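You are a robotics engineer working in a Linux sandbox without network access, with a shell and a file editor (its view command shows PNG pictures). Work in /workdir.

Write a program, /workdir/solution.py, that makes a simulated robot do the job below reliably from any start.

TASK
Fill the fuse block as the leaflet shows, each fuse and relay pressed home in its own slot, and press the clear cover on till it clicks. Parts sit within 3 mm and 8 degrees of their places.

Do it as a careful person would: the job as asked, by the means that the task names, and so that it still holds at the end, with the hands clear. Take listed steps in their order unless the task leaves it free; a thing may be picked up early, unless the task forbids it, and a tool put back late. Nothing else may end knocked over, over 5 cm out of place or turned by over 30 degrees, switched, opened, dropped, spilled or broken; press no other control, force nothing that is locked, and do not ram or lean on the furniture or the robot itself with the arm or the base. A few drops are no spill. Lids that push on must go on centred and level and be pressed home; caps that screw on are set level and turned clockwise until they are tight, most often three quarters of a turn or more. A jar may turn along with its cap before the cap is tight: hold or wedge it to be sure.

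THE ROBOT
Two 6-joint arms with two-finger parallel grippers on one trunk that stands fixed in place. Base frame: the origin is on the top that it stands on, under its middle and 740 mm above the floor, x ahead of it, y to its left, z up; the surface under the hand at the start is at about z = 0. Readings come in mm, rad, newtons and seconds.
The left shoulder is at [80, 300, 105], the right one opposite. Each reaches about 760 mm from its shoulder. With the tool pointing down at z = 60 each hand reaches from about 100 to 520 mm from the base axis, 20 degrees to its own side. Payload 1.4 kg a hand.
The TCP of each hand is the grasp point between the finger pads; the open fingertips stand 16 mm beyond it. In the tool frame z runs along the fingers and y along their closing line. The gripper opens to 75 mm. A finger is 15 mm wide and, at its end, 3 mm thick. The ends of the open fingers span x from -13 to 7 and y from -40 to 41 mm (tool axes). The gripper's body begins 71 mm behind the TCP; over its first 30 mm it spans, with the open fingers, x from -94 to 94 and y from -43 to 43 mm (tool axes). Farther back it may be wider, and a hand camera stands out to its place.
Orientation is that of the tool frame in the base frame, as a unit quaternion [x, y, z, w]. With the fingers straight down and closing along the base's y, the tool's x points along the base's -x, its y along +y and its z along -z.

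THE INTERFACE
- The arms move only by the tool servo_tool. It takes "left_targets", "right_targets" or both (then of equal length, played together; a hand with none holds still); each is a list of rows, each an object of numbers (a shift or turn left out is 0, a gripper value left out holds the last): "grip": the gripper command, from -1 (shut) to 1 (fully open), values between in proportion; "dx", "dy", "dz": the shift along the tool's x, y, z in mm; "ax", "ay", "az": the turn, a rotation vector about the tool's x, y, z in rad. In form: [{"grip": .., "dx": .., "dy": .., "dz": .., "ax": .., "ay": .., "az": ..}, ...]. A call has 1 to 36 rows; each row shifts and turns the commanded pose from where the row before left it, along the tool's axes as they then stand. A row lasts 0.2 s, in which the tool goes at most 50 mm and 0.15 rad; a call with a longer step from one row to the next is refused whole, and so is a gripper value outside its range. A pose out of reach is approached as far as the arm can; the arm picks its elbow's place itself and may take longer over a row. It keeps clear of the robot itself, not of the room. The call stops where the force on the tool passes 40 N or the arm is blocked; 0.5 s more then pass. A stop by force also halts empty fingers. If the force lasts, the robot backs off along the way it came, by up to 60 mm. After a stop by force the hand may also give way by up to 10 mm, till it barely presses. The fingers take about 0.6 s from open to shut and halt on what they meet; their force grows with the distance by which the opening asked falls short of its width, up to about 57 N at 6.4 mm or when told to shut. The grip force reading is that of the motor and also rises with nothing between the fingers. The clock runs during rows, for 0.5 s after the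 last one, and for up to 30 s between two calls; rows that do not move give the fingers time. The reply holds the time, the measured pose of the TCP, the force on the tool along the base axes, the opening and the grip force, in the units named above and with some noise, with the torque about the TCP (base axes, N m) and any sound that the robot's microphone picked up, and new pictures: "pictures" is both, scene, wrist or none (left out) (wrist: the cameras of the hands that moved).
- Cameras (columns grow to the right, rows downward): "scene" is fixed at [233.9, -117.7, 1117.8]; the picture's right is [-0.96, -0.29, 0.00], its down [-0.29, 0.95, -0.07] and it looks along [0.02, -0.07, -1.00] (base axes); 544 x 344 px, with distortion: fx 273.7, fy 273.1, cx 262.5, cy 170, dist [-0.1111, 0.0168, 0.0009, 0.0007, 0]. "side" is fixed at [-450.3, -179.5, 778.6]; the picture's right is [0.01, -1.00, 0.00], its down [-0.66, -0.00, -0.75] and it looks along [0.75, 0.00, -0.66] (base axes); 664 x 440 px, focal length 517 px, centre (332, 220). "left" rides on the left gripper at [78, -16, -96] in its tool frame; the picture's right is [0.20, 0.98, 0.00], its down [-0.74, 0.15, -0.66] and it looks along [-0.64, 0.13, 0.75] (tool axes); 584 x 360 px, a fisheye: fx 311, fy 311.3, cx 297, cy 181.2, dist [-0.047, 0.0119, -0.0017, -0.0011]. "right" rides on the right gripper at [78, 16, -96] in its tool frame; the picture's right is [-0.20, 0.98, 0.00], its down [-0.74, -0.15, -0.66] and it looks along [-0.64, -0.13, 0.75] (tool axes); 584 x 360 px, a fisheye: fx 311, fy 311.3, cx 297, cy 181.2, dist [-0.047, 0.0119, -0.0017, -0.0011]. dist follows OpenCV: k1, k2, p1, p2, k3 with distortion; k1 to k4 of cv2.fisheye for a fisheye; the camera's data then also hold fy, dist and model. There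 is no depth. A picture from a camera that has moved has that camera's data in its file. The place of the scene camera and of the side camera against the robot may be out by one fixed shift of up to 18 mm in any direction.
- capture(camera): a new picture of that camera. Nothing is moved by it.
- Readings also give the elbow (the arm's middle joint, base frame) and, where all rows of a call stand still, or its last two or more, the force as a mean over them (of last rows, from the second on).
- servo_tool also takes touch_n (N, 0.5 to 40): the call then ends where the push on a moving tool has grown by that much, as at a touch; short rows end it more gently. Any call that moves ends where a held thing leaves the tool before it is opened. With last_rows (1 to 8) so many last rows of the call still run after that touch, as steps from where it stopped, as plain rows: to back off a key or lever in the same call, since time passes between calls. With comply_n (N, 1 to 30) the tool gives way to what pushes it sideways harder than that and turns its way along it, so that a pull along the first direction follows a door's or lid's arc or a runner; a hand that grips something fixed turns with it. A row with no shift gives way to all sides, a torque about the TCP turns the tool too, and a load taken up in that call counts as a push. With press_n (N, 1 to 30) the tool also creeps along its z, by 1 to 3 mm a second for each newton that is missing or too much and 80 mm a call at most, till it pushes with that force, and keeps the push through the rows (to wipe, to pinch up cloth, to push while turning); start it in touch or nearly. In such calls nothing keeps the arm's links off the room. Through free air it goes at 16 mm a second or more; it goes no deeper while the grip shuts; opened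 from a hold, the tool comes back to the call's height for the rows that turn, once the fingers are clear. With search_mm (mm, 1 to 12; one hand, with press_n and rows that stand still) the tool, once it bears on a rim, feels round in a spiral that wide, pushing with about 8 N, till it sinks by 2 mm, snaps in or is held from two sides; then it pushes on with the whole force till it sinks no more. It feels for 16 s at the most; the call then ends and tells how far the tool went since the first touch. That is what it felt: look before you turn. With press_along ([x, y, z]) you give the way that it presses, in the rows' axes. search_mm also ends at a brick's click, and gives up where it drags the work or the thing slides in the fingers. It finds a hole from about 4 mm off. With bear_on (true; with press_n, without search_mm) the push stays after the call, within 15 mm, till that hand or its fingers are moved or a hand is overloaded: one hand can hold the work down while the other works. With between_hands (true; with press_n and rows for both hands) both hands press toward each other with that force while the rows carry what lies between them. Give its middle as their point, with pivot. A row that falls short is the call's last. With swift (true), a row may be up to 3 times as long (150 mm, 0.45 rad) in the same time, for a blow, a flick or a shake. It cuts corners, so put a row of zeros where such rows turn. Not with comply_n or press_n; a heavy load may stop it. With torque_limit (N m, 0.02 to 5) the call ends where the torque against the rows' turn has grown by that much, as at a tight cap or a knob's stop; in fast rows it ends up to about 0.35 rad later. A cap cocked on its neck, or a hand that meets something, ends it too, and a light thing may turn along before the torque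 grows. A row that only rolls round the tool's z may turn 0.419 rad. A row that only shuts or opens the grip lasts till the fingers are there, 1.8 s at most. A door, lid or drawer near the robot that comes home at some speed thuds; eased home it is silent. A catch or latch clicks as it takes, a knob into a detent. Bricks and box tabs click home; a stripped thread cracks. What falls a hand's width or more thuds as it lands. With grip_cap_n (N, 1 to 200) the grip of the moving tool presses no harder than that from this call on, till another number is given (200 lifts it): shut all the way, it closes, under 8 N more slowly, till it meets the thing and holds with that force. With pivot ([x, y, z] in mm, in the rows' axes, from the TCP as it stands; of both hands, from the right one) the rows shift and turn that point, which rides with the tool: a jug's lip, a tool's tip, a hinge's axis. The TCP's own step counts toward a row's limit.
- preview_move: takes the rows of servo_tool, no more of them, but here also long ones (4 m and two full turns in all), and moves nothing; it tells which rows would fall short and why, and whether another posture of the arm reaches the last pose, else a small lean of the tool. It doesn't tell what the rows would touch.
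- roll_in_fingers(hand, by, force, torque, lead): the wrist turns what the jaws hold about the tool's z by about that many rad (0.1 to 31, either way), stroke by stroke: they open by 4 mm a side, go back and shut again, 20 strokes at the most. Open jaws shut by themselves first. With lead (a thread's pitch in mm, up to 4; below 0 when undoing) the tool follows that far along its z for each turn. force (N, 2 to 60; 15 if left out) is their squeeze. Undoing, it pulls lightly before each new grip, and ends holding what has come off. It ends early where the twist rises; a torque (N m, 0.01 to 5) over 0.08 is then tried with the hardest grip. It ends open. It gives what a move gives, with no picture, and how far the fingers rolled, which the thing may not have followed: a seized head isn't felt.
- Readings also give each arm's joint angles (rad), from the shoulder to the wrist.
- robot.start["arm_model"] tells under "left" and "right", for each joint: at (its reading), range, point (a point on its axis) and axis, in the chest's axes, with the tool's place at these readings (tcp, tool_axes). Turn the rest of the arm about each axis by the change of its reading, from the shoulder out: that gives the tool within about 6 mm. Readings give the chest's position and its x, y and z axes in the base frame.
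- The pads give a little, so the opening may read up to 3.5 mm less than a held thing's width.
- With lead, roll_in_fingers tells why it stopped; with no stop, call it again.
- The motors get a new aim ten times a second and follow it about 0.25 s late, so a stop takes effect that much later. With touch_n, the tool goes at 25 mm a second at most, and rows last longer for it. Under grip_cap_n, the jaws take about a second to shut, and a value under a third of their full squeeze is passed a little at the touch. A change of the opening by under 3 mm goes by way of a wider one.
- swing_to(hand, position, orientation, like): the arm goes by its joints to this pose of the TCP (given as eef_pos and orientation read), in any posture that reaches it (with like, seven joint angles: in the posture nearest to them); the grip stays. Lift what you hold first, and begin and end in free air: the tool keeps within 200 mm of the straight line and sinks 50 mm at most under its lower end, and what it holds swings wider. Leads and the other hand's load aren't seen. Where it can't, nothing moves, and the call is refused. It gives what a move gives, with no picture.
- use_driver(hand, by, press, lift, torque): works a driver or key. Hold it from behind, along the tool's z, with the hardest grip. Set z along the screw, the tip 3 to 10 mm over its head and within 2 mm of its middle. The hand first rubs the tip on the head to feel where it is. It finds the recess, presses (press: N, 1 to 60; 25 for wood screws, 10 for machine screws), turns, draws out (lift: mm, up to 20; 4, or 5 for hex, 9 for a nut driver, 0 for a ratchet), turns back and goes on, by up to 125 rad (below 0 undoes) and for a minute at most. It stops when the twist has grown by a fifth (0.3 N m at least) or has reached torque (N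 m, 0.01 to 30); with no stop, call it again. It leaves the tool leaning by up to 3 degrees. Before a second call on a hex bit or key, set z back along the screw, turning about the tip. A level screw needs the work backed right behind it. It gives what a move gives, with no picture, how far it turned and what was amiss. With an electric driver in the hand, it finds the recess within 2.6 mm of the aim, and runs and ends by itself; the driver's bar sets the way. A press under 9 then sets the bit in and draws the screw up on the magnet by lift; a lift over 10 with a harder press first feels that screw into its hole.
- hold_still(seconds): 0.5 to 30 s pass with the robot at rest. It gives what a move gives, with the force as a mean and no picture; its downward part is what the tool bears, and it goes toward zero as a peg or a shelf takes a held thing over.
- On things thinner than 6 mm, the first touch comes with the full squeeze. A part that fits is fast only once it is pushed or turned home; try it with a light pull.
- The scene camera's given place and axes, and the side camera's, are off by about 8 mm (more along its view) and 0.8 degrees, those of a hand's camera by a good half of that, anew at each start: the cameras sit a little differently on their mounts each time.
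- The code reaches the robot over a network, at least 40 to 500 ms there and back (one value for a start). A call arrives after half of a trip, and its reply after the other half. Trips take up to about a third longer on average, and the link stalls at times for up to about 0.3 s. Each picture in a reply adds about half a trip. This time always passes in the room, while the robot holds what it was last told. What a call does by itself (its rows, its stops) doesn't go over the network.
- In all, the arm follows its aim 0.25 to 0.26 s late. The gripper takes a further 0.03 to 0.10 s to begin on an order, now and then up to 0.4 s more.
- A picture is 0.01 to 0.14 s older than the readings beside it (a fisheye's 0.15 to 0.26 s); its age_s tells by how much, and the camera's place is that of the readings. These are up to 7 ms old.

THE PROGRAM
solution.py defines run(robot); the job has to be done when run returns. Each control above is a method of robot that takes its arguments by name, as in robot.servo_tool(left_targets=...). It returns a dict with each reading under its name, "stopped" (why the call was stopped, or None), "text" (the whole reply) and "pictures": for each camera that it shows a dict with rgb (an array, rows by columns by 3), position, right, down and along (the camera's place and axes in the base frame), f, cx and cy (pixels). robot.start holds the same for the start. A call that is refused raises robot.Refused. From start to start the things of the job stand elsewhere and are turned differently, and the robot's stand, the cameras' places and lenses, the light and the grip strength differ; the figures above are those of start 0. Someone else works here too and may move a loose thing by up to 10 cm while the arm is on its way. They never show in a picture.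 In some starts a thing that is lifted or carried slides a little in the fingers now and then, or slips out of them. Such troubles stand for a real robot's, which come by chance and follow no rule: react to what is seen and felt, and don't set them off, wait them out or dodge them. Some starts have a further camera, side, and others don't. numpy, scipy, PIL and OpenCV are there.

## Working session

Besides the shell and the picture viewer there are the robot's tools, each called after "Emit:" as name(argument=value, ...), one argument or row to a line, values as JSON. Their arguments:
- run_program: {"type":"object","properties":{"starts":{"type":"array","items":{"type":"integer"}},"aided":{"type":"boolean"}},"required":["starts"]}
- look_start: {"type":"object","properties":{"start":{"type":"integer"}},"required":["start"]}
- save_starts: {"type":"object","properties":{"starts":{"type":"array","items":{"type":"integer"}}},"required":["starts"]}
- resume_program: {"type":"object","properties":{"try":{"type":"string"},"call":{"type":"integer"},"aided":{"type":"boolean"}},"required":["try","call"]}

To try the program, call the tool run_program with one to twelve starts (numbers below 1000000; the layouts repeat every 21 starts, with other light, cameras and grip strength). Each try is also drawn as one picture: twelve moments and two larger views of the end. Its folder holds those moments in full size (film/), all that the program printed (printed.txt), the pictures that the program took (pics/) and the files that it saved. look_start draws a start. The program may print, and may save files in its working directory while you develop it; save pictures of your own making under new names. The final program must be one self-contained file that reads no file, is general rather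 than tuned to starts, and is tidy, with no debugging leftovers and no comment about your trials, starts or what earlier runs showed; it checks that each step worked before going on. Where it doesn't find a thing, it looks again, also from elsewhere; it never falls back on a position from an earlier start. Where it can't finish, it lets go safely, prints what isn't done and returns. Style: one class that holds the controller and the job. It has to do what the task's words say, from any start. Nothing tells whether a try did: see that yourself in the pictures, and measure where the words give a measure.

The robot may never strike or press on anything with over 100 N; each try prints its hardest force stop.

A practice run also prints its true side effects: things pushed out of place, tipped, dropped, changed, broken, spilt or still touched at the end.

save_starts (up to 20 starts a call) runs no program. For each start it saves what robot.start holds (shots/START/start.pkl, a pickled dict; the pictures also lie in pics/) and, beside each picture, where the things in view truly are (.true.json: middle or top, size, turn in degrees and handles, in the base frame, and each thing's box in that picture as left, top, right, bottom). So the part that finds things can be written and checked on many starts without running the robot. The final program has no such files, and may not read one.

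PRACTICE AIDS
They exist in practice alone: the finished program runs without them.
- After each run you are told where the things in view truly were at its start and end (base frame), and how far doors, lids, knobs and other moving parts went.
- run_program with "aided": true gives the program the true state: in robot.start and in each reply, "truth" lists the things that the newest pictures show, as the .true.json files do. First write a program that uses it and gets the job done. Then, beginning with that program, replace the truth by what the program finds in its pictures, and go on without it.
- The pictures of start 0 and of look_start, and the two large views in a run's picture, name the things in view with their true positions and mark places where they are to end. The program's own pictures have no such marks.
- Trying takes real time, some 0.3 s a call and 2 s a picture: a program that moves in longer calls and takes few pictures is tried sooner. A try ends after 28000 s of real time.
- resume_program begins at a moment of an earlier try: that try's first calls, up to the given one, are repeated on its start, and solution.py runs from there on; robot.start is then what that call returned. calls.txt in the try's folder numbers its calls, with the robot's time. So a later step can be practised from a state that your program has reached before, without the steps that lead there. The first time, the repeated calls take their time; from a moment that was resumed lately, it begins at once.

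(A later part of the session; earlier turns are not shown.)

```bash
cd /workdir; cat flt.sh; sh flt.sh 041_start56 | cut -c1-230 | head -120
```

```text
# sh flt.sh RUN : the log without its chatter
grep -v "scan\|peak\|worths\|miss\|resolve\|None \['stops so far[^,]*,[^,]*'\]" /workdir/runs/$1/out.txt | cut -c1-190
start 01:10:46
SURVEY 24 72
   parts rg[284, -153] rg[428, -24] rg[49, 130] mg[-376, 139]/90 mg[7, -148]/90 mo[-435, -50]/90 sr[-274, -114] sr[-204, -134] sb[-43, -125] sb[-228, 119] sy[-64, 115] cb[297, 226]
MOVE n 93 t 238 blue small at [ -43. -125.  -31.] left  x 0 0 open 33.10 33.10 HOME [-35. -41.   0.]
      confirm 0.93 0.70 0.06 0.00 [-0.18  1.89 -0.01  0.01  0.01 -1.33]
       T-me [-6.  -0.7  0.6] yaw -174.0 tilt 0 (me 0)
      closed 18.00 [-0.19  0.09 -0.25]
      held False 24 moved [ 0.33 -0.02  0.46] [ 0.11 -0.19 -0.15] [0.79 0.61] w 18.00 T-me [-6.3  0.4  1.4] yaw 91.0 tilt 0 (me 1)
      held True 21 moved [ 1.4  -0.09 -1.73] [ 0.07 -0.16 -0.05] [0.58 0.63] w 18.00 T-me [-5.1  0.4 -0.2] yaw 90.0 tilt 0 (me 0)
      note [ 0.    0.    0.25 -0.64 -0.05 21.  ] False T-me [-5.1  0.4 -0.2] yaw 90.0 tilt 0 (me 0)
      press 12 False None [ 1.   0.3 11.3]
      note [ 0.28 -0.63 -2.99 21.  ] False T-me [-5.3  0.6 -0.2] yaw 90.0 tilt 0 (me 0)
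      ! 112 275  ['heard: snap'] w 18.00
      press 20 True None [-1.4  1.3 16.1]
   HOME 279
MOVE n 115 t 279 yellow small at [-64. 115. -31.] left  x 0 0 open 33.10 33.10 HOME [  0. -41.   0.]
      confirm 0.87 0.87 0.09 0.00 [-0.41  0.19 -0.06 -0.03  0.01 -1.17]
       T-me [-5.5  1.   0.6] yaw 104.0 tilt 0 (me 0)
      closed 18.10 [-0.14 -0.02 -0.81]
      held False 25 moved [-0.21  0.01 -0.51] [ 0.04 -0.36 -0.05] [0.81 0.75] w 18.10 T-me [-5.2  0.3  0.3] yaw 91.0 tilt 0 (me 1)
      held True 20 moved [ 0.32 -0.15 -0.44] [ 0.09 -0.4  -0.04] [0.9  0.64] w 18.10 T-me [-5.5  1.  -0.3] yaw 90.0 tilt 1 (me 0)
      note [ 0.    0.    0.35 -0.38 -0.03 20.  ] False T-me [-5.5  1.  -0.3] yaw 90.0 tilt 1 (me 0)
      ! 130 306  ['heard: snap'] w 18.10
      press 12 True None [ 0.1  0.4 10.2]
   HOME 311
MOVE n 134 t 311 red small at [-274. -114.  -31.] left  x 0 0 open 33.10 33.10 HOME [-70. -41.   0.]
      confirm 0.85 0.81 0.16 0.00 [-0.24 -0.41 -0.09 -0.04 -0.01 -0.46]
       T-me [-5.2 -1.4  0.6] yaw 154.0 tilt 0 (me 0)
      closed 17.70 [-0.07 -0.52 -0.8 ]
      held False 26 moved [ 0.04  0.03 -0.38] [ 0.09 -0.22 -0.13] [0.74 0.71] w 17.70 T-me [-5.8  0.2  0.5] yaw 91.0 tilt 1 (me 1)
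      held True 23 moved [ 0.45 -0.02 -0.85] [ 0.12 -0.2  -0.16] [0.73 0.63] w 17.70 T-me [-5.6 -0.1  0.2] yaw 90.0 tilt 0 (me 1)
      note [ 0.    0.    0.03 -0.36 -0.04 23.  ] False T-me [-5.6 -0.1  0.2] yaw 90.0 tilt 0 (me 1)
      ! 149 339  ['heard: snap'] w 17.70
      press 12 True None [-0.3  0.2 10.4]
   HOME 344
MOVE n 153 t 344 blue small at [-228.  119.  -31.] left  x 0 0 open 33.10 33.10 HOME [ 35. -41.   0.]
      confirm 0.93 0.78 0.13 0.00 [ 0.03  0.26 -0.07 -0.02 -0.01  0.18]
       T-me [-5.2 -0.1  0.6] yaw -42.0 tilt 0 (me 0)
      closed 17.80 [-0.01  0.03  0.  ]
      held False 19 moved [-0.04 -0.22  0.16] [ 0.04 -0.37  0.08] [0.79 0.82] w 17.80 T-me [-5.6  0.5 -0.4] yaw -90.0 tilt 0 (me 1)
      held True 18 moved [ 0.42 -0.06 -0.55] [-0.04 -0.17  0.08] [0.79 0.54] w 17.80 T-me [-5.5  0.  -0.3] yaw -90.0 tilt 0 (me 0)
      note [ 0.    0.   -0.35 -0.35 -0.03 18.  ] False T-me [-5.5  0.  -0.3] yaw -90.0 tilt 0 (me 0)
      ! 168 372  ['heard: snap'] w 17.80
      press 12 True None [ 1.8 -1.1 11.9]
   HOME 378
MOVE n 172 t 378 red small at [-204. -134.  -31.] left  x 0 0 open 33.10 33.10 HOME [ 70. -41.   0.]
      confirm 0.76 0.81 0.33 0.00 [-0.05  0.57 -0.07  0.03  0.    0.31]
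       T-me [-5.1 -1.3  0.6] yaw -166.0 tilt 0 (me 0)
      closed 17.70 [-0.08 -0.22 -0.39]
      held False 23 moved [-0.29 -0.06 -0.14] [ 0.04 -0.13 -0.03] [0.65 0.54] w 17.70 T-me [-6.   0.6  0.4] yaw 90.0 tilt 1 (me 1)
      held True 20 moved [ 0.58  0.03 -1.19] [-0.05 -0.15  0.04] [0.69 0.5 ] w 17.70 T-me [-5.5  0.7 -0.3] yaw 90.0 tilt 0 (me 0)
      note [ 0.    0.   -0.23 -0.09 -0.03 20.  ] False T-me [-5.5  0.7 -0.3] yaw 90.0 tilt 0 (me 0)
      ! 186 405  ['heard: snap'] w 17.70
      press 12 True None [ 1.1 -1.2  9.1]
   HOME 411
MOVE n 190 t 411 orange maxi at [-435.  -50.  -40.] left  x 5 5 open 43.20 43.20 to [11. 31.  4.]
      confirm 0.84 0.76 0.89 0.00 [-0.7   0.2   0.22 -0.06 -0.01 -0.01]
       T-me [-4.  -1.   0.8] yaw -147.0 tilt 90 (me 90)
      closed 27.70 [-0.39 -0.06  0.18]
MOVE n 202 t 438 orange maxi at [ 0. 33.  4.] left  x 35 55 open 43.20 43.20 HOME [  0. -10.   0.]
      confirm 0.92 0.86 0.94 0.00 [-0.92  0.12 -3.26  0.    0.4   0.03]
       T-me [-4.6  1.2  0.7] yaw 168.0 tilt 90 (me 90)
      closed 27.80 [-0.59 -1.67 -0.11]
      held True 14 moved [-0.93  0.05 -0.69] [-0.03 -0.16  0.04] [0.86 0.93] w 27.80 T-me [-4.7  0.8  0.5] yaw 168.0 tilt 91 (me 90)
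      held False 17 moved [-0.19 -0.07  0.33] [-0.02 -0.09 -0.02] [0.9  0.71] w 27.80 T-me [-5.8  0.3  1.5] yaw 90.0 tilt 1 (me 1)
      note [ 0.    0.   -0.26  0.92 -1.61  9.  ] False T-me [-5.4  0.   1.5] yaw 90.0 tilt 0 (me 0)
      ! 217 466  ["left hand out of reach, approached as far as the arm can: row 5 (row 5: the arm would meet the robot's body; short by 8.0 mm and 0.035 rad)"] w 27.80
      press 12 False None [ 0.3 -0.1  3.3]
      note [ 0.08  0.93 -6.15  7.  ] False T-me [-4.7  0.9  1.6] yaw 90.0 tilt 0 (me 1)
      ! 222 473  ["left hand out of reach, approached as far as the arm can: row 4 (row 4: the arm would meet the robot's body; short by 8.0 mm and 0.0 rad)"] w 42.90
      press 12 False None [-1.7  0.4 13.1]
      ! 229 486  ['heard: snap'] w 0.10
      press 20 True None [ 0.3  0.6 17.8]
   HOME 488
MOVE n 231 t 488 green maxi at [-376.  139.  -40.] left  z 25 25 open 48.30 48.30 to [-11.  33.   4.]
      confirm 0.76 0.78 0.94 0.15 [-0.23 -0.41 -0.51 -0.03  0.29 -0.03]
       T-me [-5.3 -1.5  1. ] yaw 44.0 tilt 90 (me 90)
      closed 32.90 [ 0.12  0.06 -0.09]
MOVE n 245 t 517 green maxi at [-1. 33.  4.] left  x 40 50 open 43.20 43.20 HOME [-58. -10.   0.]
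      confirm 0.78 0.64 0.92 0.00 [-1.2  -0.12 -0.58  0.02 -0.18 -0.02]
       T-me [-4.7 -0.4  0.7] yaw -1.0 tilt 90 (me 90)
      closed 28.30 [-0.23  0.08  0.01]
      held True 9 moved [-0.75 -0.15 -0.44] [ 0.04 -0.15 -0.06] [0.79 0.91] w 28.30 T-me [-5.   0.4  0.9] yaw -2.0 tilt 90 (me 90)
      held False 11 moved [-0.15  0.05  0.25] [-0.01 -0.23  0.02] [0.91 0.69] w 28.30 T-me [-5.5  0.2  0.1] yaw 90.0 tilt 0 (me 1)
      note [ 0.    0.   -0.67  0.87 -2.18 11.  ] False T-me [-6.1  1.2 -0.4] yaw 90.0 tilt 0 (me 0)
      ! 261 549  ["left hand out of reach, approached as far as the arm can: row 2 (row 2: the arm would meet the robot's body; short by 11.0 mm and 0.035 rad)"] w 28.30
      press 12 False None [2.3 0.9 2.2]
      note [-0.23  0.86 -2.88 10.  ] False T-me [-5.6 -0.1 -0.5] yaw 90.0 tilt 0 (me 0)
      note [ 0.   -0.5   0.08  1.41 -1.83 10.  ] False T-me [-5.9  0.2 -0.9] yaw 90.0 tilt 0 (me 0)
      ! 270 563  ["left hand out of reach, approached as far as the arm can: row 2 (row 2: the arm would meet the robot's body; short by 11.0 mm and 0.035 rad)"] w 28.30
      press 12 False None [1.1 0.  3.5]
      note [ 0.13  0.89 -2.92 10.  ] False T-me [-5.4  0.7  0.2] yaw 90.0 tilt 0 (me 0)
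      note [ 0.   -1.   -0.19  1.59 -1.4  10.  ] False T-me [-5.6 -0.1 -0.4] yaw 90.0 tilt 0 (me 1)
      ! 278 575  ["left hand out of reach, approached as far as the arm can: row 3 (row 3: the arm would meet the robot's body; short by 5.0 mm and 0.017 rad)"] w 28.30
      ! 279 576  ["left hand out of reach, approached as far as the arm can: row 1 (row 1: the arm would meet the robot's body; short by 10.0 mm and 0.035 rad)"] w 28.30
      press 12 False None [3.2 1.  1.6]
      note [-0.15  0.85 -1.64 10.  ] False T-me [-5.3 -0.2  0.2] yaw 90.0 tilt 1 (me 1)
      ! 282 579  ["left hand out of reach, approached as far as the arm can: row 3 (row 3: the arm would meet the robot's body; short by 4.0 mm and 0.0 rad)"] w 28.30
      note [ 0.   -1.   -0.98  1.38 -1.27 10.  ] False T-me [-6.3  0.2 -0.2] yaw 90.0 tilt 0 (me 1)
      ! 287 587  ["left hand out of reach, approached as far as the arm can: row 3 (row 3: the arm would meet the robot's body; short by 5.0 mm and 0.017 rad)"] w 28.30
      ! 288 588  ["left hand out of reach, approached as far as the arm can: row 1 (row 1: the arm would meet the robot's body; short by 10.0 mm and 0.035 rad)"] w 28.30
      press 12 False None [ 4.1 -1.6  2.1]
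      note [-0.89  0.78 -2.02 10.  ] False T-me [-5.2  0.4 -0.4] yaw 90.0 tilt 1 (me 1)
      ! 291 591  ["left hand out of reach, approached as far as the arm can: row 3 (row 3: the arm would meet the robot's body; short by 3.0 mm and 0.0 rad)"] w 28.30
      note [ 0.   -1.   -2.06  3.22  0.39 11.  ] False T-me [-6.1  0.7 -0.8] yaw 90.0 tilt 1 (me 1)
RECOVER 298 the hand does not get to its place w 28.30 True
FIND AGAIN 305 green maxi
   parts rg[284, -153] rg[428, -24] rg[49, 130] mg[0, 33]/90 mg[7, -148]/90 cb[297, 226]
MOVE n 311 t 630 green maxi at [ 0. 33.  4.] left  x 40 50 open 43.20 43.20 SLOT [ 58. -10.   0.]
      confirm 0.80 0.61 0.94 0.00 [-1.72 -0.03 -1.26  0.01 -0.11 -0.  ]
       T-me [-4.3 -0.9  0.6] yaw -1.0 tilt 90 (me 90)
      closed 27.90 [-2.05  1.82 -0.24]
      held True 9 moved [-0.75  0.14 -0.38] [-0.48 -0.05  0.82] [0.7  0.92] w 27.90 T-me [-5.1  0.   0.8] yaw -4.0 tilt 91 (me 90)
      held False 18 moved [-0.12  0.09  0.34] [-0.02  0.1   0.16] [0.89 0.67] w 27.90 T-me [-5.   1.  -0.1] yaw 90.0 tilt 1 (me 1)
      note [ 0.    0.    1.11  0.94 -1.52 12.  ] False T-me [-5.5  0.7 -0.1] yaw 90.0 tilt 0 (me 0)
      ! 326 661  ["left hand out of reach, approached as far as the arm can: row 4 (row 4: the arm would meet the robot's body; short by 7.0 mm and 0.017 rad)"] w 27.80
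      press 12 False None [ 2.2 -1.7  6.5]
      note [-0.02  0.99 -4.25 12.  ] False T-me [-5.   0.6  0.2] yaw 91.0 tilt 1 (me 1)
FIND AGAIN 331 green maxi
   parts rg[284, -153] rg[428, -24] rg[49, 130] mg[59, -11] mg[7, -148]/90 cb[297, 226]
```

```bash
cd /workdir; sh flt.sh 041_start56 | cut -c1-200 | sed -n 121,300p | grep -v "held\|  T-me\|confirm"
```

```text
MOVE n 338 t 679 green maxi at [ 59. -11.  20.] left  x 0 0 open 43.20 43.20 HOME [-58. -10.   0.]
      closed 28.10 [ 0.03  0.54 -0.1 ]
      note [ 0.    0.    0.49 -1.47 -0.05 22.  ] False T-me [-4.3 -0.4 -1.7] yaw 90.0 tilt 1 (me 1)
      press 12 False None [0.6 0.4 9.2]
      note [ 0.29 -1.42 -5.1  22.  ] False T-me [-4.9  0.4 -1.8] yaw 90.0 tilt 1 (me 0)
      press 20 False None [ 0.2  0.8 13.8]
      ! 356 710  ['heard: snap'] w 27.80
      press 28 True None [ 0.5  1.  20.7]
   HOME 715
MOVE n 359 t 715 green maxi at [   7. -148.  -40.] left  x 35 55 open 43.20 43.20 HOME [ 58. -10.   0.]
      ! 363 724  ["left hand out of reach, approached as far as the arm can: row 6 (row 6: the arm would meet the robot's body; short by 3.0 mm and 0.0 rad)"] w 42.70
RECOVER 363 the arm was stopped on its way w 42.70 False
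FIND AGAIN 364 green maxi
      ! 366 728 stopped (left hand): the arm was blocked (arm near the robot's body); the commanded pose i ["stopped (left hand): the arm was blocked (arm near the robot's body); the command
   parts rg[284, -153] rg[428, -24] rg[49, 130] mg[6, -149]/90 cb[297, 226]
MOVE n 371 t 743 green maxi at [   6. -149.  -40.] left  x 35 55 open 43.20 43.20 HOME [ 58. -10.   0.]
      closed 28.10 [-0.8   0.76 -0.2 ]
      note [ 0.    0.    2.19  0.99 -0.88  9.  ] False T-me [-6.6  0.6 -0.6] yaw 90.0 tilt 0 (me 0)
      note [ 0.    0.    0.49  1.65 -1.25  8.  ] False T-me [-6.9 -0.3 -0.4] yaw 90.0 tilt 1 (me 1)
      ! 394 793  ["left hand out of reach, approached as far as the arm can: row 4 (row 4: the arm would meet the robot's body; short by 7.0 mm and 0.017 rad)"] w 28.10
      press 12 False None [2.  0.2 3.6]
      note [-0.58  1.8  -3.04  6.  ] False T-me [-5.8 -0.1 -0.2] yaw 91.0 tilt 1 (me 1)
      press 12 False None [-0.7  0.8 12.2]
      ! 407 812  ['heard: snap'] w 0.00
      press 20 True None [ 1.5  0.7 17.7]
   HOME 816
MOVE n 409 t 816 grey relay at [ 284. -153.  -19.] left  y 0 0 open 41.40 41.40 HOME [ 0. 35.  0.]
      closed 27.30 [-0.35  0.11 -0.38]
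      note [ 0.    0.   -0.25 -0.04 -1.58  6.  ] False T-me [-5.8  0.8  1. ] yaw -90.0 tilt 1 (me 0)
      press 12 False None [0.8 0.3 9.7]
      note [-0.46 -0.15 -5.69  6.  ] False T-me [-5.4  0.1  1.1] yaw -90.0 tilt 1 (me 1)
      press 20 False None [-0.5  0.9 16.7]
      ! 427 852  ['heard: snap'] w 27.30
      press 28 True None [ 0.1  0.6 22.4]
   HOME 856
SURVEY 430 856
   parts rg[428, -24]? rg[49, 130]? cb[297, 226]
SURVEY 581 1237
   parts rg[49, 131] rg[428, -24] cb[297, 226]
SURVEY 713 1586
   parts rg[49, 131]? rg[428, -23] cb[297, 226]
SURVEY 865 1997
   parts rg[50, 130]? rg[429, -24] cb[297, 226]
SURVEY 970 2260
   parts rg[50, 131] rw[429, -24] cb[297, 226]
MOVE n 1027 t 2374 white relay at [429. -24. -19.] left  y 20 20 open 41.40 41.40 HOME [-58.  35.   0.]
      closed 27.00 [0.79 0.35 0.21]
      note [ 0.    0.   -0.09 -0.04 -1.98  8.  ] False T-me [-5.8  0.5  0.3] yaw -89.0 tilt 1 (me 0)
      press 12 False None [-1.4  0.9  9.3]
      note [-0.37  0.02 -5.17  7.  ] False T-me [-5.1  1.   0.8] yaw -90.0 tilt 0 (me 0)
      press 20 False None [-0.4 -0.8 16.3]
      ! 1050 2435  ['heard: snap'] w 27.00
      press 28 True None [-0.5 -0.6 22.1]
   HOME 2439
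MOVE n 1053 t 2439 grey relay at [ 50. 131. -19.] left  x 0 0 open 41.40 41.40 HOME [58. 35.  0.]
      closed 27.10 [-0.71  0.16 -0.42]
      note [ 0.    0.    0.28 -0.21 -1.98 16.  ] False T-me [-5.3  2.   0.8] yaw -90.0 tilt 1 (me 0)
      press 12 False None [ 0.2  0.1 12.3]
      note [ 0.3  -0.21 -5.25 16.  ] False T-me [-5.8  0.9  0.2] yaw -90.0 tilt 1 (me 0)
      press 20 False None [-0.5 -0.2 16.9]
      ! 1073 2474  ['heard: snap'] w 26.90
      press 28 True None [ 0.4  0.2 23. ]
   HOME 2478
      check 1.00 1.00
      check 1.00 1.00
      check 1.00 1.00
      check 1.00 1.00
      check 1.00 1.00
      check 0.94 1.00
      check 1.00 1.00
      check 0.89 1.00
      check 0.68 0.00
      check 0.96 1.00
      check 1.00 1.00
MOVE n 1079 t 2485 black cover at [297. 226.  13.] left  y 40 40 open 27.20 27.20 to [-435. -165.    4.]
RECOVER 1085 the hand does not get to its place w 27.50 False
FIND AGAIN 1086 black cover
   parts cb[297, 227]
MOVE n 1096 t 2517 black cover at [297. 227.  13.] left  y 40 40 open 27.20 27.20 to [-435. -165.    4.]
      closed 13.50 [0.31 0.09 0.11]
FIND AGAIN 1111 black cover
   parts cb[-436, -166]
MOVE n 1120 t 2563 black cover at [-436. -166.   14.] left  y 10 10 open 27.20 27.20 HOME [ 0.  0. 36.]
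      closed 13.50 [-0.14 -0.5  -0.02]
      note [ 0.    0.    1.82  0.7   2.14 12.  ] False T-me [-5.7 -0.3  0.2] yaw -90.0 tilt 1 (me 1)
      ! 1135 2594  ['heard: snap'] w 13.50
      press 12 True None [ 1.5 -0.5  4.4]
   HOME 2599
END 2605 1140 cpu 277 01:59:22
```

```bash
cd /workdir; cat src/c_calib.py
```

```text
    # ---- Pictures ----

    @staticmethod
    def make_view(picture):
        left, _, right = np.linalg.svd(np.stack([picture[key] for key in ("right", "down", "along")], 1))
        rgb = np.asarray(picture["rgb"], np.float32)
        return Record(rgb=rgb, grey=cv2.cvtColor(rgb, cv2.COLOR_RGB2GRAY),
                      pose=pose(picture["position"], left @ right),
                      focal=np.array([picture["f"], picture.get("fy", picture["f"])]),
                      centre=np.array([picture["cx"], picture["cy"]]),
                      dist=np.r_[picture.get("dist", ()), np.zeros(5)], fisheye=picture.get("model") == "fisheye",
                      arm=None, free=np.ones(rgb.shape[:2], np.float32), paints={}, maps={})

    def look(self, arm):
        """A view from a hand's camera, taken at rest, with its true pose and the gripper masked out."""
        self.send(arm, [], still=1, pictures="wrist")
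        view = self.make_view(self.reply["pictures"][arm.name])
        view.arm, view.joints, view.opening = arm, arm.joints, self.width(arm)
        view.pose = self.camera(arm, view.joints)
        self.mask_gripper(view)
        self.balance(view, self.block)
        return view

    def mask_gripper(self, view):
        arm = view.arm
        camera = arm.mount @ nudge(arm.mount_error)
        hidden = np.zeros(view.grey.shape, np.uint8)
        pieces = [np.array([(x, side * (view.opening / 2 + y), z) for z, back, thickness in pair
                            for x in (back, FINGER_FRONT) for y in (-0.5, thickness)])
                  for side in (-1, 1) for pair in zip(FINGER_PROFILE, FINGER_PROFILE[1:])]
        pieces += [corners((-98, y, -95), (9, y + 13, -55)) for y in range(-65, 65, 13)]
        for piece in pieces:
            cv2.fillConvexPoly(hidden, cv2.convexHull(np.round(project(view, piece, camera)).astype(np.int32)), 1)
        reach = 3 if arm.calibrated else 41
        lit = cv2.circle(np.zeros_like(hidden), np.round(view.centre).astype(int), round(view.focal[0]), 1, -1)
        view.free = (lit > cv2.dilate(hidden, np.ones((reach, reach), np.uint8))).astype(np.float32)

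    def viewpoint(self, arm, target, distance, axes, up=0.25):
        """The posture that shows a target from a distance, `up` rad from the picture's middle, or None."""
        sight = axes @ arm.mount[:3, :3] @ (0, -np.sin(up), np.cos(up))
        joints = self.joints_for(arm, pose(target - distance * sight - axes @ arm.mount[:3, 3], axes), 0.06)
        if joints is None or sight[2] > -0.4:
            return None
        hand = np.vstack([self.hand_points(arm, FULL_OPENING), arm.load])
        return joints if self.room(arm, joints, self.furniture(), hand) > (12 if arm.calibrated else 35) else None

    # ---- The block, and calibrating the arms on it ----

    @staticmethod
    def draw_face():
        """The block's face as its sockets are printed, and the patches of it that can be matched."""
        points = grid(MAP_SIZE, 4 * MAP_SCALE)
        face, patches = np.full(points.shape[:2], 22, np.float32), []

        def paint(x, y, width, depth, grey):
            face[np.ix_(np.abs(points[:, 0, 1] - y) < depth / 2, np.abs(points[0, :, 0] - x) < width / 2)] = grey

        for kind, _, x, y in PLAN:
            (width, depth), slots = SOCKETS[kind]
            paint(x, y, width, depth, 60)
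            for dx, dy, wide, deep in slots:
                paint(x + dx, y + dy, wide + 2.4, deep + 2.4, 130)
                paint(x + dx, y + dy, wide, deep, 19)
            if kind == "relay":
                paint(x, y - 14.4, 22.2, 2.2, 175)
            patches.append((x, y + 1.5, width + 6, depth + 3))
        face = cv2.resize(face, None, fx=0.25, fy=0.25, interpolation=cv2.INTER_AREA)
        return cv2.GaussianBlur(face, (0, 0), 1.5), patches

    def learn_labels(self, views):
        """Adds the printed labels to the face, so that it is known with the sockets filled."""
        points = apply(self.block, grid(MAP_SIZE, MAP_SCALE))
        total, weights = self.face * 1e-9, 1e-9
        for view in views:
            pixels = project(view, points, self.block @ view.in_block)
            sight = apply(self.block, view.in_block[:3, 3]) - points
            distance = np.linalg.norm(sight, axis=-1)
            weight = (sample(view.free, pixels) > 0.999) * (sight[..., 2] / distance * (150 / distance) ** 2) ** 3
            total, weights = total + weight * sample(view.grey, pixels), weights + weight
        self.face = (total / weights).astype(np.float32)
        self.face_patches += [(x + dx, y - SOCKETS[kind][0][1] / 2 - 4.7, 15, 9)
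                              for kind, _, x, y in PLAN for dx in (-7.5, 7.5)]

    def search_block(self, view, middle, reach, yaws):
        """Score and pose of the best match of the whole block within reach of a place."""
        scale = 0.5
        points = grid(PLATE_SIZE, scale)
        template = np.zeros(points.shape[:2], np.float32)
        inside = (np.abs(points[..., :2]) < np.array(FACE_SIZE) / 2).all(-1)
        face = cv2.GaussianBlur(self.face, (0, 0), 4)
        template[inside] = sample(face, (points[inside][:, :2] + np.array(MAP_SIZE) / 2) * MAP_SCALE)
        for kind, _, x, y in PLAN:
            template[(np.abs(points[..., :2] - (x, y - SOCKETS[kind][0][1] / 2 - 5, )) < (13, 2.5)).all(-1)] = 100
        template[~inside] = 80
        template = cv2.GaussianBlur(template, (0, 0), 1)[4:-4, 13:-13]
        area = grid(np.array(template.shape[::-1]) / scale + 2 * reach, scale)
        best = (-1.0, None)
        for yaw in yaws:
            frame = pose((*middle[:2], FACE_Z), turn(Z * yaw))
            pixels = project(view, apply(frame, area))
            image, free = sample(view.grey, pixels), sample(view.free, pixels)
            level = np.percentile(image[free > 0.5], 60) if free.max() > 0.5 else 1
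            image = np.where(free > 0.5, np.minimum(image, 1.3 * level), 0.5 * level).astype(np.float32)
            score, offset = best_match(cv2.GaussianBlur(image, (0, 0), 0.7), template)
            if score > best[0]:
                best = (score, frame @ pose((*offset / scale, 0)))
        return best

    def match_patch(self, view, camera, patch, reach):
        """How well a patch of the face shows near its place, for a camera's pose in the block's frame, and its pixel."""
        middle = np.r_[patch[:2], 0]
        points = grid(patch[2:], MAP_SCALE) + middle
        template = sample(self.face, (points[..., :2] + np.array(MAP_SIZE) / 2) * MAP_SCALE - 0.5)
        window = grid((np.array(template.shape[::-1]) + 2 * round(reach * MAP_SCALE)) / MAP_SCALE, MAP_SCALE)
        score, offset = best_match(sample(view.grey, project(view, window + middle, camera)), template)
        shift = np.r_[offset / MAP_SCALE, 0]
        free = sample(view.free, project(view, points[::3, ::3] + shift, camera)).min() > 0.5
        return score * free, project(view, middle + shift, camera)

    def sight_block(self, view, block, reaches, doubt):
        """Fits the camera's pose in the block's frame to the printed face; False if too little of it shows.

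        doubt tells by how many mm the camera may be from where it is thought to be.
        """
        camera = thought = inverse(block) @ view.pose
        usual = doubt * np.repeat((1, 0.005), 3)
        for reach in reaches:
            points, pixels = [], []
            for patch in self.face_patches:
                score, pixel = self.match_patch(view, camera, patch, reach)
                if score > 0.7:
                    points.append((*patch[:2], 0))
                    pixels.append(pixel)
            if len(points) < 4 or np.linalg.svd(points - np.mean(points, 0))[1][1] < min(doubt - 5, 15):
                return False

            def misses(values):
                return np.r_[(project(view, points, thought @ nudge(values)) - pixels).ravel(), 0.2 * values / usual]

            fit = least_squares(misses, difference(thought, camera), loss="cauchy", f_scale=0.5, x_scale=usual)
            camera = thought @ nudge(fit.x)
        if np.median(np.abs(fit.fun[:-6])) > 0.3:
            return False
        view.patches = len(points)
        view.in_block, view.spread = camera, 0.2 ** 2 * np.linalg.inv(fit.jac.T @ fit.jac)
        return True

    def seen_block(self, view, block):
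        """The block's pose as a view shows it, which takes up what the calibration missed; else the pose given."""
        return view.pose @ inverse(view.in_block) if self.sight_block(view, block, (5, 1.5), 1.5) else block

    def find_fingertips(self, arm):
        """The open fingertips, in the tool frame and as pixels: their edges are in all the sightings."""
        lens, camera = arm.sightings[0], arm.mount @ nudge(arm.mount_error)
        slope = [np.linalg.norm(np.gradient(view.rgb, axis=(0, 1)), axis=(0, 3)) for view in arm.sightings]
        image = np.mean([np.sqrt(each) for each in slope], 0) ** 2
        tips = []
        for side in (-1, 1):
            mark = np.array([FINGER_FRONT, side * FULL_OPENING / 2, 16])
            pixel = project(lens, mark, camera)
            outline = np.array([(x, side * (FULL_OPENING / 2 + y), z) for z, back, thickness in FINGER_PROFILE[:4]
                                for x in (back, FINGER_FRONT) for y in (0, thickness - 1)])
            hull = cv2.convexHull(np.round((project(lens, outline, camera) - pixel + (20, 10)) * 4 - 0.5).astype(np.int32))
            template = cv2.polylines(np.zeros((160, 160), np.float32), [hull], True, 1.0, 3)
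            template = cv2.GaussianBlur(cv2.resize(template, (40, 40), interpolation=cv2.INTER_AREA), (0, 0), 0.9)
            window = sample(image, pixel + (0, 10) + grid((110, 110), 1)[..., :2])
            score, offset = best_match(window, template)
            if score > 0.5:
                tips.append((mark, pixel + offset))
        return tips

    def adjust(self, arm, tips=()):
        """Fits the arm's stand, joint zeros and camera mount to its sightings; the worker also places the block."""
        block, leads = self.block, arm is self.worker
        usual = np.r_[np.array([100, 100, 0.2]) * (1 if leads else 1e-6), np.array([0.4, 0.7, 0.7, 1.5, 1.5, 2.5]) * DEG,
                      np.full(3, 4.0), np.full(3, 0.6 * DEG), np.full(2, 1e-4 if leads else 12), 3, DEG, DEG]
        weights = []
        for view in arm.sightings:
            here = self.camera(arm, view.joints)
            play = slopes(lambda joints: difference(here, self.camera(arm, joints)), view.joints)
            play = play * DEG * np.array([0.06, 0.04, 0.04, 0.06, 0.05, 0.06])
            weights.append(np.linalg.cholesky(np.linalg.inv(view.spread + play @ play.T)).T)

        def misses(scaled):
            place, arm.offsets, arm.mount_error, arm.stand_error = np.split(scaled * usual, (3, 9, 15))
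            self.block = block @ pose((*place[:2], 0), turn(Z * place[2]))
            arm.stand = pose(arm.base) @ nudge(np.r_[arm.stand_error, 0])
            result = [weight @ difference(self.camera(arm, view.joints), self.block @ view.in_block)
                      for view, weight in zip(arm.sightings, weights)]
            result += [(project(arm.sightings[0], mark, arm.mount @ nudge(arm.mount_error)) - pixel) / 0.5
                       for mark, pixel in tips]
            return np.concatenate(result + [scaled])

        start = np.r_[np.zeros(3), arm.offsets, arm.mount_error, arm.stand_error] / usual
        fit = least_squares(misses, start, loss="soft_l1", f_scale=2.0, max_nfev=30)
        return np.sqrt(np.mean(misses(fit.x) ** 2))

    def calibration_posture(self, arm, used):
        """The posture showing the block that differs most from those used so far."""
        options = []
        outward = heading(self.block[:3, 3] - arm.base)
        for _ in range(1500):
            axes = downward(outward + self.random.uniform(-2.0, 2.0), self.random.uniform(-0.5, 0.7),
                            self.random.uniform(-0.7, 0.7))
            joints = self.viewpoint(arm, self.block[:3, 3], self.random.uniform(170, 330), axes, 0.3)
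            if joints is not None and apply(inverse(self.block), self.camera(arm, joints)[:3, 3])[2] > 120:
                options.append(joints)
            if len(options) == 40:
                break
        if not options:
            raise Setback("the %s hand cannot look at the block" % arm.name)
        if not used:
            return min(options, key=lambda joints: self.camera(arm, joints)[2, 2] + abs(joints[5]) / 3)
        return max(options, key=lambda joints: np.linalg.norm((used - joints) * (2, 2, 2, 2, 1.5, 0.8), axis=1).min())

    def calibrate(self, arm, wanted=10):
        """Looks at the block from many sides, to learn where the hand truly is for what its joints read."""
        self.set_opening(arm, FULL_OPENING)
        used = []
        for _ in range(3 * wanted):
            used.append(self.calibration_posture(arm, used))
            try:
                self.travel(arm, used[-1], still=1)
            except Setback:
                continue
            view = self.look(arm)
            yaw = heading(self.block[:, 0])
            wide = len(arm.sightings) < 2
            _, block = self.search_block(view, self.block[:3, 3], 70 if wide else 20,
                                         yaw + DEG * (np.arange(-9, 10, 1.5) if wide else np.arange(-2, 3, 2)))
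            if not self.sight_block(view, block, (7, 3, 1.5), 30):
                continue
            arm.sightings.append(view)
            tips = self.find_fingertips(arm) if len(arm.sightings) >= 4 else ()
            arm.calibrated = self.adjust(arm, tips) < 2 and len(tips) == 2
            if arm.calibrated and len(arm.sightings) >= wanted:
                return
        if not arm.calibrated:
            raise Setback("the %s hand could not be calibrated on the block" % arm.name)
```

```bash
cd /workdir; cat src/f_parts.py; cat src/d_scene.py
```

```text
    # ---- Finding how a part lies ----

    @staticmethod
    def middle(part):
        return apply(part.frame, part.shape.middle)

    def clues(self, view, part, frame):
        """Two images of a view: +1 where it shows a part's colour and -1 where it does not, and its edges."""
        scale = view.focal[0] / np.linalg.norm(view.pose[:3, 3] - frame[:3, 3])
        brush = cv2.getStructuringElement(cv2.MORPH_ELLIPSE, (2 * round(2.2 * scale) + 1,) * 2)
        paint = self.paint(view, part.colour)
        sheen = ramp(view.colours[..., 1], 125, 145) * (part.colour == "green")
        foreign = np.maximum(ramp(view.off_mat, 0.28, 0.14) * (1 - sheen), 0.2) if part.colour in HUES else 1
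        signed = cv2.morphologyEx(paint - (1 - paint) * foreign, cv2.MORPH_CLOSE, brush) * self.unexplained(view, part.colour)
        slope = np.linalg.norm(np.gradient(cv2.GaussianBlur(view.colours, (0, 0), 0.7), axis=(0, 1)), axis=(0, 3))
        return [cv2.GaussianBlur(image, (0, 0), scale * part.shape.size[0] / 30) for image in (signed, ramp(slope, 3, 10) * view.free)]

    @staticmethod
    def coverage(views, clues, size, axes, middles):
        """For many poses of a box: the means of the colour clues over its faces and of the edge clues on their rims."""
        face = np.vstack([grid((1, 1), 5).reshape(-1, 3), RIM]) + Z / 2
        colour, edges, area, count = 0, 0, 1e-3, 1e-3
        for view, (signed, slope) in zip(views, clues):
            facing = unit(view.pose[:3, 3] - middles[0]) @ axes
            for axis in range(3):
                points = np.sign(facing[:, axis, None, None]) * (np.roll(face, axis + 1, 1) * size) @ axes.transpose(0, 2, 1)
                pixels, share = project(view, middles[:, None] + points), np.abs(facing[:, axis]) * size.min() / size[axis]
                colour, area = colour + share * sample(signed, pixels[:, :-len(RIM)]).mean(1), area + share
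                edges, count = edges + np.sqrt(share) * sample(slope, pixels[:, -len(RIM):]).mean(1), count + np.sqrt(share)
        return colour / len(views), edges / count, colour / area

    def search_body(self, views, clues, shape, middle, doubt, flat):
        """The pose in which a body fits the clues best, found by narrowing down random trials."""
        axes = np.resize(ORIENTATIONS[:FLAT_COUNT] if flat else ORIENTATIONS, (len(ORIENTATIONS), 3, 3))
        middles = middle + self.random.normal(0, doubt, (len(axes), 3)) * (1, 1, 1.4)
        for spread in (0.5, 0.35, 0.25, 0.15, 0.08, 0):
            colour, edges, _ = self.coverage(views, clues, shape.size, axes, middles)
            best = np.argsort(-colour - (1.5 if np.ptp(shape.size) < 2 else 0.3) * edges)[:60].repeat(8)
            twists = self.random.normal(0, 0.35 * spread, (len(best), 3)) * (Z if flat else 1)
            axes = Rotation.from_rotvec(twists).as_matrix() @ axes[best]
            middles = middles[best] + self.random.normal(0, doubt * spread, (len(best), 3))
        return pose(middles[0] - axes[0] @ shape.middle, axes[0])

    def fill(self, views, clues, part):
        """How much of a part's silhouette has its colour, up to 1."""
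        return self.coverage(views, clues, part.shape.size, part.frame[None, :3, :3], self.middle(part)[None])[2][0]

    def height_above_support(self, part, frame):
        """How far a part that lies flat is above the nearest level on which it could rest, or stand in a slot."""
        lowest, middle = self.lowest(frame, part.shape.corners), apply(frame, part.shape.middle)
        gaps = [lowest]
        for place, (low, high) in self.fixtures():
            local, top = apply(inverse(place), middle), place[2, 3] + high[2]
            if (local > low - 3)[:2].all() and (local < high + 3)[:2].all():
                slotted = frame[2, 2] > 0.9 and min(abs(top - FACE_Z), abs(top - HOLDERS[0][2])) < 1
                gaps.append(lowest - np.clip(lowest, top - slotted * BLADE_LENGTHS[part.kind], top))
        return min(gaps, key=abs)

    def oddness(self, part, frame, flat):
        """How unlikely it is that a part rests in a pose: one that is not flat must lean on something."""
        if flat:
            return 0.3 * ramp(abs(self.height_above_support(part, frame)), 1.5, 5) + 0.05 * (frame[2, 2] < -0.9)
        points = apply(frame, part.shape.points)
        others = [(other.frame, other.shape.boxes[0]) for other in self.parts if other is not part]
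        gap = distance_to_solids(points, [solid(place, *each) for place, each in self.fixtures() + others]).min()
        return 0.15 + 0.3 * ramp(-points[:, 2].min(), 1.5, 5) + 0.3 * ramp(abs(gap), 3, 6)

    def blades_seen(self, views, part, frame):
        """How well the views show blades where a pose would have them, from -1 to 1; 0 if they would be hidden."""
        shape, total, count = part.shape, 0, 0
        inner = np.vstack([np.linspace(low + (high - low) * 0.3, high - (high - low) * 0.3, 4) for low, high in shape.boxes[1:]])
        for view in views:
            points = inner[~hidden_by(shape.boxes[:1], inner, apply(inverse(frame), view.pose[:3, 3]))]
            paint = self.paint(view, "brass" if part.kind == "relay" else "grey")
            total += (2 * sample(paint, project(view, apply(frame, points))) - 1).sum()
            count += len(points)
        return total / (count + len(inner) / 2)

    def numerals_seen(self, views, part, frame):
        """How well the views show numerals on a fuse's top and none between its blades, from -1 to 1."""
        size, total = part.shape.size, 0
        for view in views if part.colour in HUES else ():
            facing = unit(view.pose[:3, 3] - frame[:3, 3]) @ frame[:3, 2]
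            points = grid((2, 2), 2) * size[1] / 5 + (facing > 0) * size[2] * Z
            total += ramp(abs(facing), 0.3, 0.7) * np.sign(facing) * (1 - 2 * sample(self.paint(view, part.colour), project(view, apply(frame, points))).mean())
        return total / len(views)

    def read_relay(self, views, part):
        """Reads a relay's colour from the face that is up, and turns its frame so that the stripe is on the near side."""
        up = np.abs(part.frame[2, :3]).argmax()
        face = part.shape.middle + np.roll(grid((16, 16), 0.5).reshape(-1, 3) + 14 * Z * np.sign(part.frame[2, up]), up + 1, 1)

        def brightness(points):
            return np.median([np.median(sample(view.colours, project(view, points))) for view in views])

        part.colour = "white" if brightness(apply(part.frame, face)) > 165 else "grey"
        if part.frame[2, 2] > 0.6:
            frames = [part.frame @ pose(axes=turn(Z * quarter * np.pi / 2)) for quarter in range(4)]
            greys = np.array([brightness(apply(frame, STRIPE)) for frame in frames])
            part.frame = frames[greys.argmin()]
            return greys.min() < 0.6 * np.sort(greys)[1]
        return True

    def resolve(self, part, views):
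        """Finds a part's pose from views of its rough place, and how well it fits; it is sure if no other pose fits."""
        part.sure, shape, body = False, part.shape, BARE_BODIES[part.kind]
        clues, options = [self.clues(view, part, part.frame) for view in views], []
        start = part.frame
        for doubt, flat in ((6, True), (2, True), (6, False), (2, False)):
            middle = apply(start if doubt < 3 else part.frame, shape.middle)
            start = self.search_body(views, clues, body, middle, doubt, flat)
            found, _, moved = self.fit_shape(views, body, start, part.colour, self.leaning_prior(body, start, flat, 3), (2, 0, 0, 0))
            for axes in CUBE_TURNS if part.kind == "relay" else FLIPS:
                frame = turned(found, axes, shape.middle)
                edges, blade_edges = self.agreement(moved, shape, frame)
                blades = self.blades_seen(moved, part, frame)
                numerals = self.numerals_seen(moved, part, frame)
                score = edges + 0.15 * blades + 0.3 * blade_edges + 0.15 * numerals - self.oddness(part, frame, flat)
                options.append((score, frame, flat, edges, blades, blade_edges, numerals))
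        options.sort(key=lambda option: -option[0])
        score, frame, part.flat = options[0][:3]
        rival = max(option[0] for option in options if option[1][:3, 2] @ frame[:3, 2] < 0.7)
        gap = self.height_above_support(part, frame) if part.flat else self.lowest(frame, shape.corners)
        snaps = gap < 3.5 * part.flat
        frame = shifted(frame, -gap * snaps * Z)
        part.frame, _, moved = self.fit_shape(views, shape, frame, part.colour,
                                              self.leaning_prior(shape, frame, part.flat, 0.2 if snaps and gap else 3), (3, 0, 0, 0))
        fill = self.fill(moved, clues, part)
        legible = part.kind != "relay" or self.read_relay(moved, part)
        part.sure = legible and score > 0.5 and score - rival > 0.1 and fill > 0.3
        self.trace('resolve', part.kind, part.colour, part.flat, np.array([score, rival, fill, gap, *options[0][3:]]), part.sure)
        return min(fill, score)

    @staticmethod
    def leaning_prior(shape, frame, flat, doubt):
        """Weighted misses that keep a shape near its height, and level if it is flat."""
        def prior(new):
            rise = apply(new, shape.middle)[2] - apply(frame, shape.middle)[2]
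            return np.r_[(new[2, :3] - frame[2, :3]) / (0.004 if flat else 0.15), rise / doubt]

        return prior

    def insight(self, view, part, others):
        """How much a view tells about a part, beyond what other views do."""
        middle = self.middle(part)
        points = middle + corners(*box(part.shape.size[0] * np.array([0.6, 0.6, 0.1])))
        sight, clear = view.pose[:3, 3] - middle, self.shows(view, points)
        things = [(frame, each[None]) for frame, each in self.fixtures()]
        things += [(other.frame, other.shape.boxes) for other in self.parts + [self.cover] if other and other is not part]
        for frame, boxes in things if clear.any() else ():
            clear *= ~hidden_by(boxes, apply(inverse(frame), points), apply(inverse(frame), view.pose[:3, 3]))
        apart = min([np.linalg.norm(unit(sight) - unit(other.pose[:3, 3] - middle)) / 0.8 for other in others] + [1])
        return clear.mean() ** 2 * apart * ramp(unit(sight)[2], 1.15, 0.88) * min(200 / np.linalg.norm(sight), 1.2) ** 2

    def examine(self, part, views, most=4):
        """Looks at a part from several sides until its pose is sure; False if it does not seem to be there."""
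        misses, fit = 0, 0
        for left in range(most, -1, -1):
            chosen, worths = [], []
            for _ in range(3):
                insights = [self.insight(view, part, chosen) for view in views]
                if max(insights, default=0) > 0.03:
                    chosen.append(views[np.argmax(insights)])
                    worths.append(max(insights))
            self.trace('worths', np.array(worths))
            if len(chosen) > 1 and (worths[1] > 0.45 or left <= most - 2):
                before = part.frame
                fit = self.resolve(part, chosen[::-1])
                if fit < 0.15:
                    part.frame, misses = before, misses + (worths[0] > 0.3)
                part.sure &= worths[1] > 0.2
                if part.sure or misses == 2:
                    return part.sure
            good = [view for view, worth in zip(chosen, worths) if worth > 0.45]
            view = left and self.look_at([self.middle(part)], (140, 200), lambda trial: self.insight(trial, part, good))
            if not view:
                return fit > 0.25
            views.append(view)

    def likely_places(self, maps, heights, size):
        """The places at which maps for several heights show a patch as of a body, the clearest first."""
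        inside = (np.abs(grid(BENCH_SIZE, 1 / CELL)[..., :2]) < np.array(SEARCH_SIZE) / 2 + 30).all(-1)
        side = min(size[1] + 2, 22)
        peaks = [(score * (1 - height / 300), frame[:3, 3] + height * Z) for height, level in zip(heights, maps)
                 for score, frame in self.find_patches(level * inside, (side, side), 14, 6, 0.22)]
        places = []
        for score, place in sorted(peaks, key=lambda peak: -peak[0]):
            if all(np.linalg.norm((place - other)[:2]) > size[0] for other in places):
                places.append(place)
                self.trace('peak', round(score, 2), apply(inverse(self.block), place))
        return places[:6]

    def missing(self, kind, colour):
        """How many parts of a kind are not known for sure; fuses are also told apart by colour."""
        def count(pairs):
            return sum(pair[0] == kind and (kind == "relay" or pair[1] == colour) for pair in pairs)

        return count(PLAN) - count((part.kind, part.colour) for part in self.parts if part.sure)

    def find_parts(self, views):
        """Finds the parts that are not known for sure, and how they lie."""
        heights = (4, 13, 24, 50)
        for kind, colour in dict.fromkeys((kind, colour if colour in HUES else "grey") for kind, colour, _, _ in PLAN[::-1]):
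            if self.missing(kind, colour) <= 0:
                continue
            for place in self.likely_places(self.evidence(views, colour, heights), heights, BODIES[kind]):
                part = self.make_part(kind, colour, pose(place - SHAPES[kind].middle))
                if self.missing(kind, colour) > 0 and self.is_new(part, 0.6) and self.examine(part, views):
                    self.parts = [other for other in self.parts if other.sure or not self.same_place(part, other, 0.6)]
                    self.parts += [part] * self.is_new(part, 0.35)

    def same_place(self, part, other, share):
        return part.kind == other.kind and np.linalg.norm(self.middle(part) - self.middle(other)) < share * part.shape.size[0]

    def is_new(self, part, share):
        return not any(self.same_place(part, other, share) for other in self.parts if other.sure)

    def survey(self, views):
        """Looks over the table, adding to the views given, and finds all that is loose on it."""
        self.scan(views, self.table_points(), 16)
        if not (self.cover and self.cover.sure):
            self.find_cover(views)
        if len(self.holders) < len(HOLDERS):
            self.find_furnishings(views)
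        self.find_parts(views)

    def find_again(self, part):
        """Looks for a part that may have moved: where it was, and then around there."""
        views, place, points = [], self.middle(part), self.table_points()
        self.use(min(self.arms, key=lambda arm: np.linalg.norm(place - arm.base) + 200 * (arm is self.helper)))
        if part is self.cover or not self.examine(part, views):
            self.parts = [other for other in self.parts if other is not part]
            self.scan(views, points[np.linalg.norm(points - place, axis=1) < 170], 5)
            if part is self.cover:
                self.find_cover(views)
            self.find_parts(views)

    # ---- The table ----

    @staticmethod
    def balance(view, frame):
        """Adds to a view its colours as they would be with the mat at its usual green."""
        points = apply(frame, grid((900, 700), 0.1) * (1, 1, 0)) * (1, 1, 0)
        pixels = project(view, points)
        colours = sample(view.rgb, pixels)[sample(view.free, pixels) > 0.99]
        tints = np.log(colours[:, ::2] + 2) - np.log(colours[:, 1:2] + 2)
        green = (tints[:, 0] < -0.2) & (tints[:, 1] < -0.08) & (colours[:, 1] > 25)
        mat = np.median(colours[green], 0) if green.sum() > 30 else MAT
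        view.colours = view.rgb * (MAT / mat).astype(np.float32)
        tint = np.log(view.colours[..., ::2] + 4) - np.log(view.colours[..., 1:2] + 4)
        view.off_mat = np.linalg.norm(tint - np.log((MAT[::2] + 4) / (MAT[1] + 4)), axis=-1).astype(np.float32)

    def find_leaflet(self, views, middle, stages):
        """The middle of the leaflet's lower edge: where white board rises from the mat.

        Each stage gives the size of the area to search, the step and the turns to try.
        """
        images = [cv2.GaussianBlur(((view.off_mat > 0.2) * (view.colours.min(-1) > MAT[1]) * np.float32(1)
                                    - (view.off_mat < 0.15)) * view.free, (0, 0), 1) for view in views]
        slope, half = np.array([0, np.sin(LEAN), np.cos(LEAN)]), LEAFLET_SIZE[0] / 2
        row, column = np.linspace(-200, 200, 21)[:, None] * X, np.linspace(10, 130, 9)[:, None] * slope
        for size, step, yaws in stages:
            points = np.vstack([row + step * slope, column - (half - step) * X, column + (half - step) * X,
                                row - step * Y, column - (half + step) * X, column + (half + step) * X])
            signs, places, options = np.repeat((1, -1), len(points) // 2), grid(size, 1 / step).reshape(-1, 3), []
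            for yaw in yaws:
                spots = apply(middle, places[:, None] + points @ turn(Z * yaw * DEG).T)
                scores = sum(sample(image, project(view, spots)) @ signs for view, image in zip(views, images))
                options.append((scores.max(), yaw, places[scores.argmax()]))
            _, yaw, place = max(options, key=lambda option: option[0])
            middle = middle @ pose(place, turn(Z * yaw * DEG))
        return middle
```

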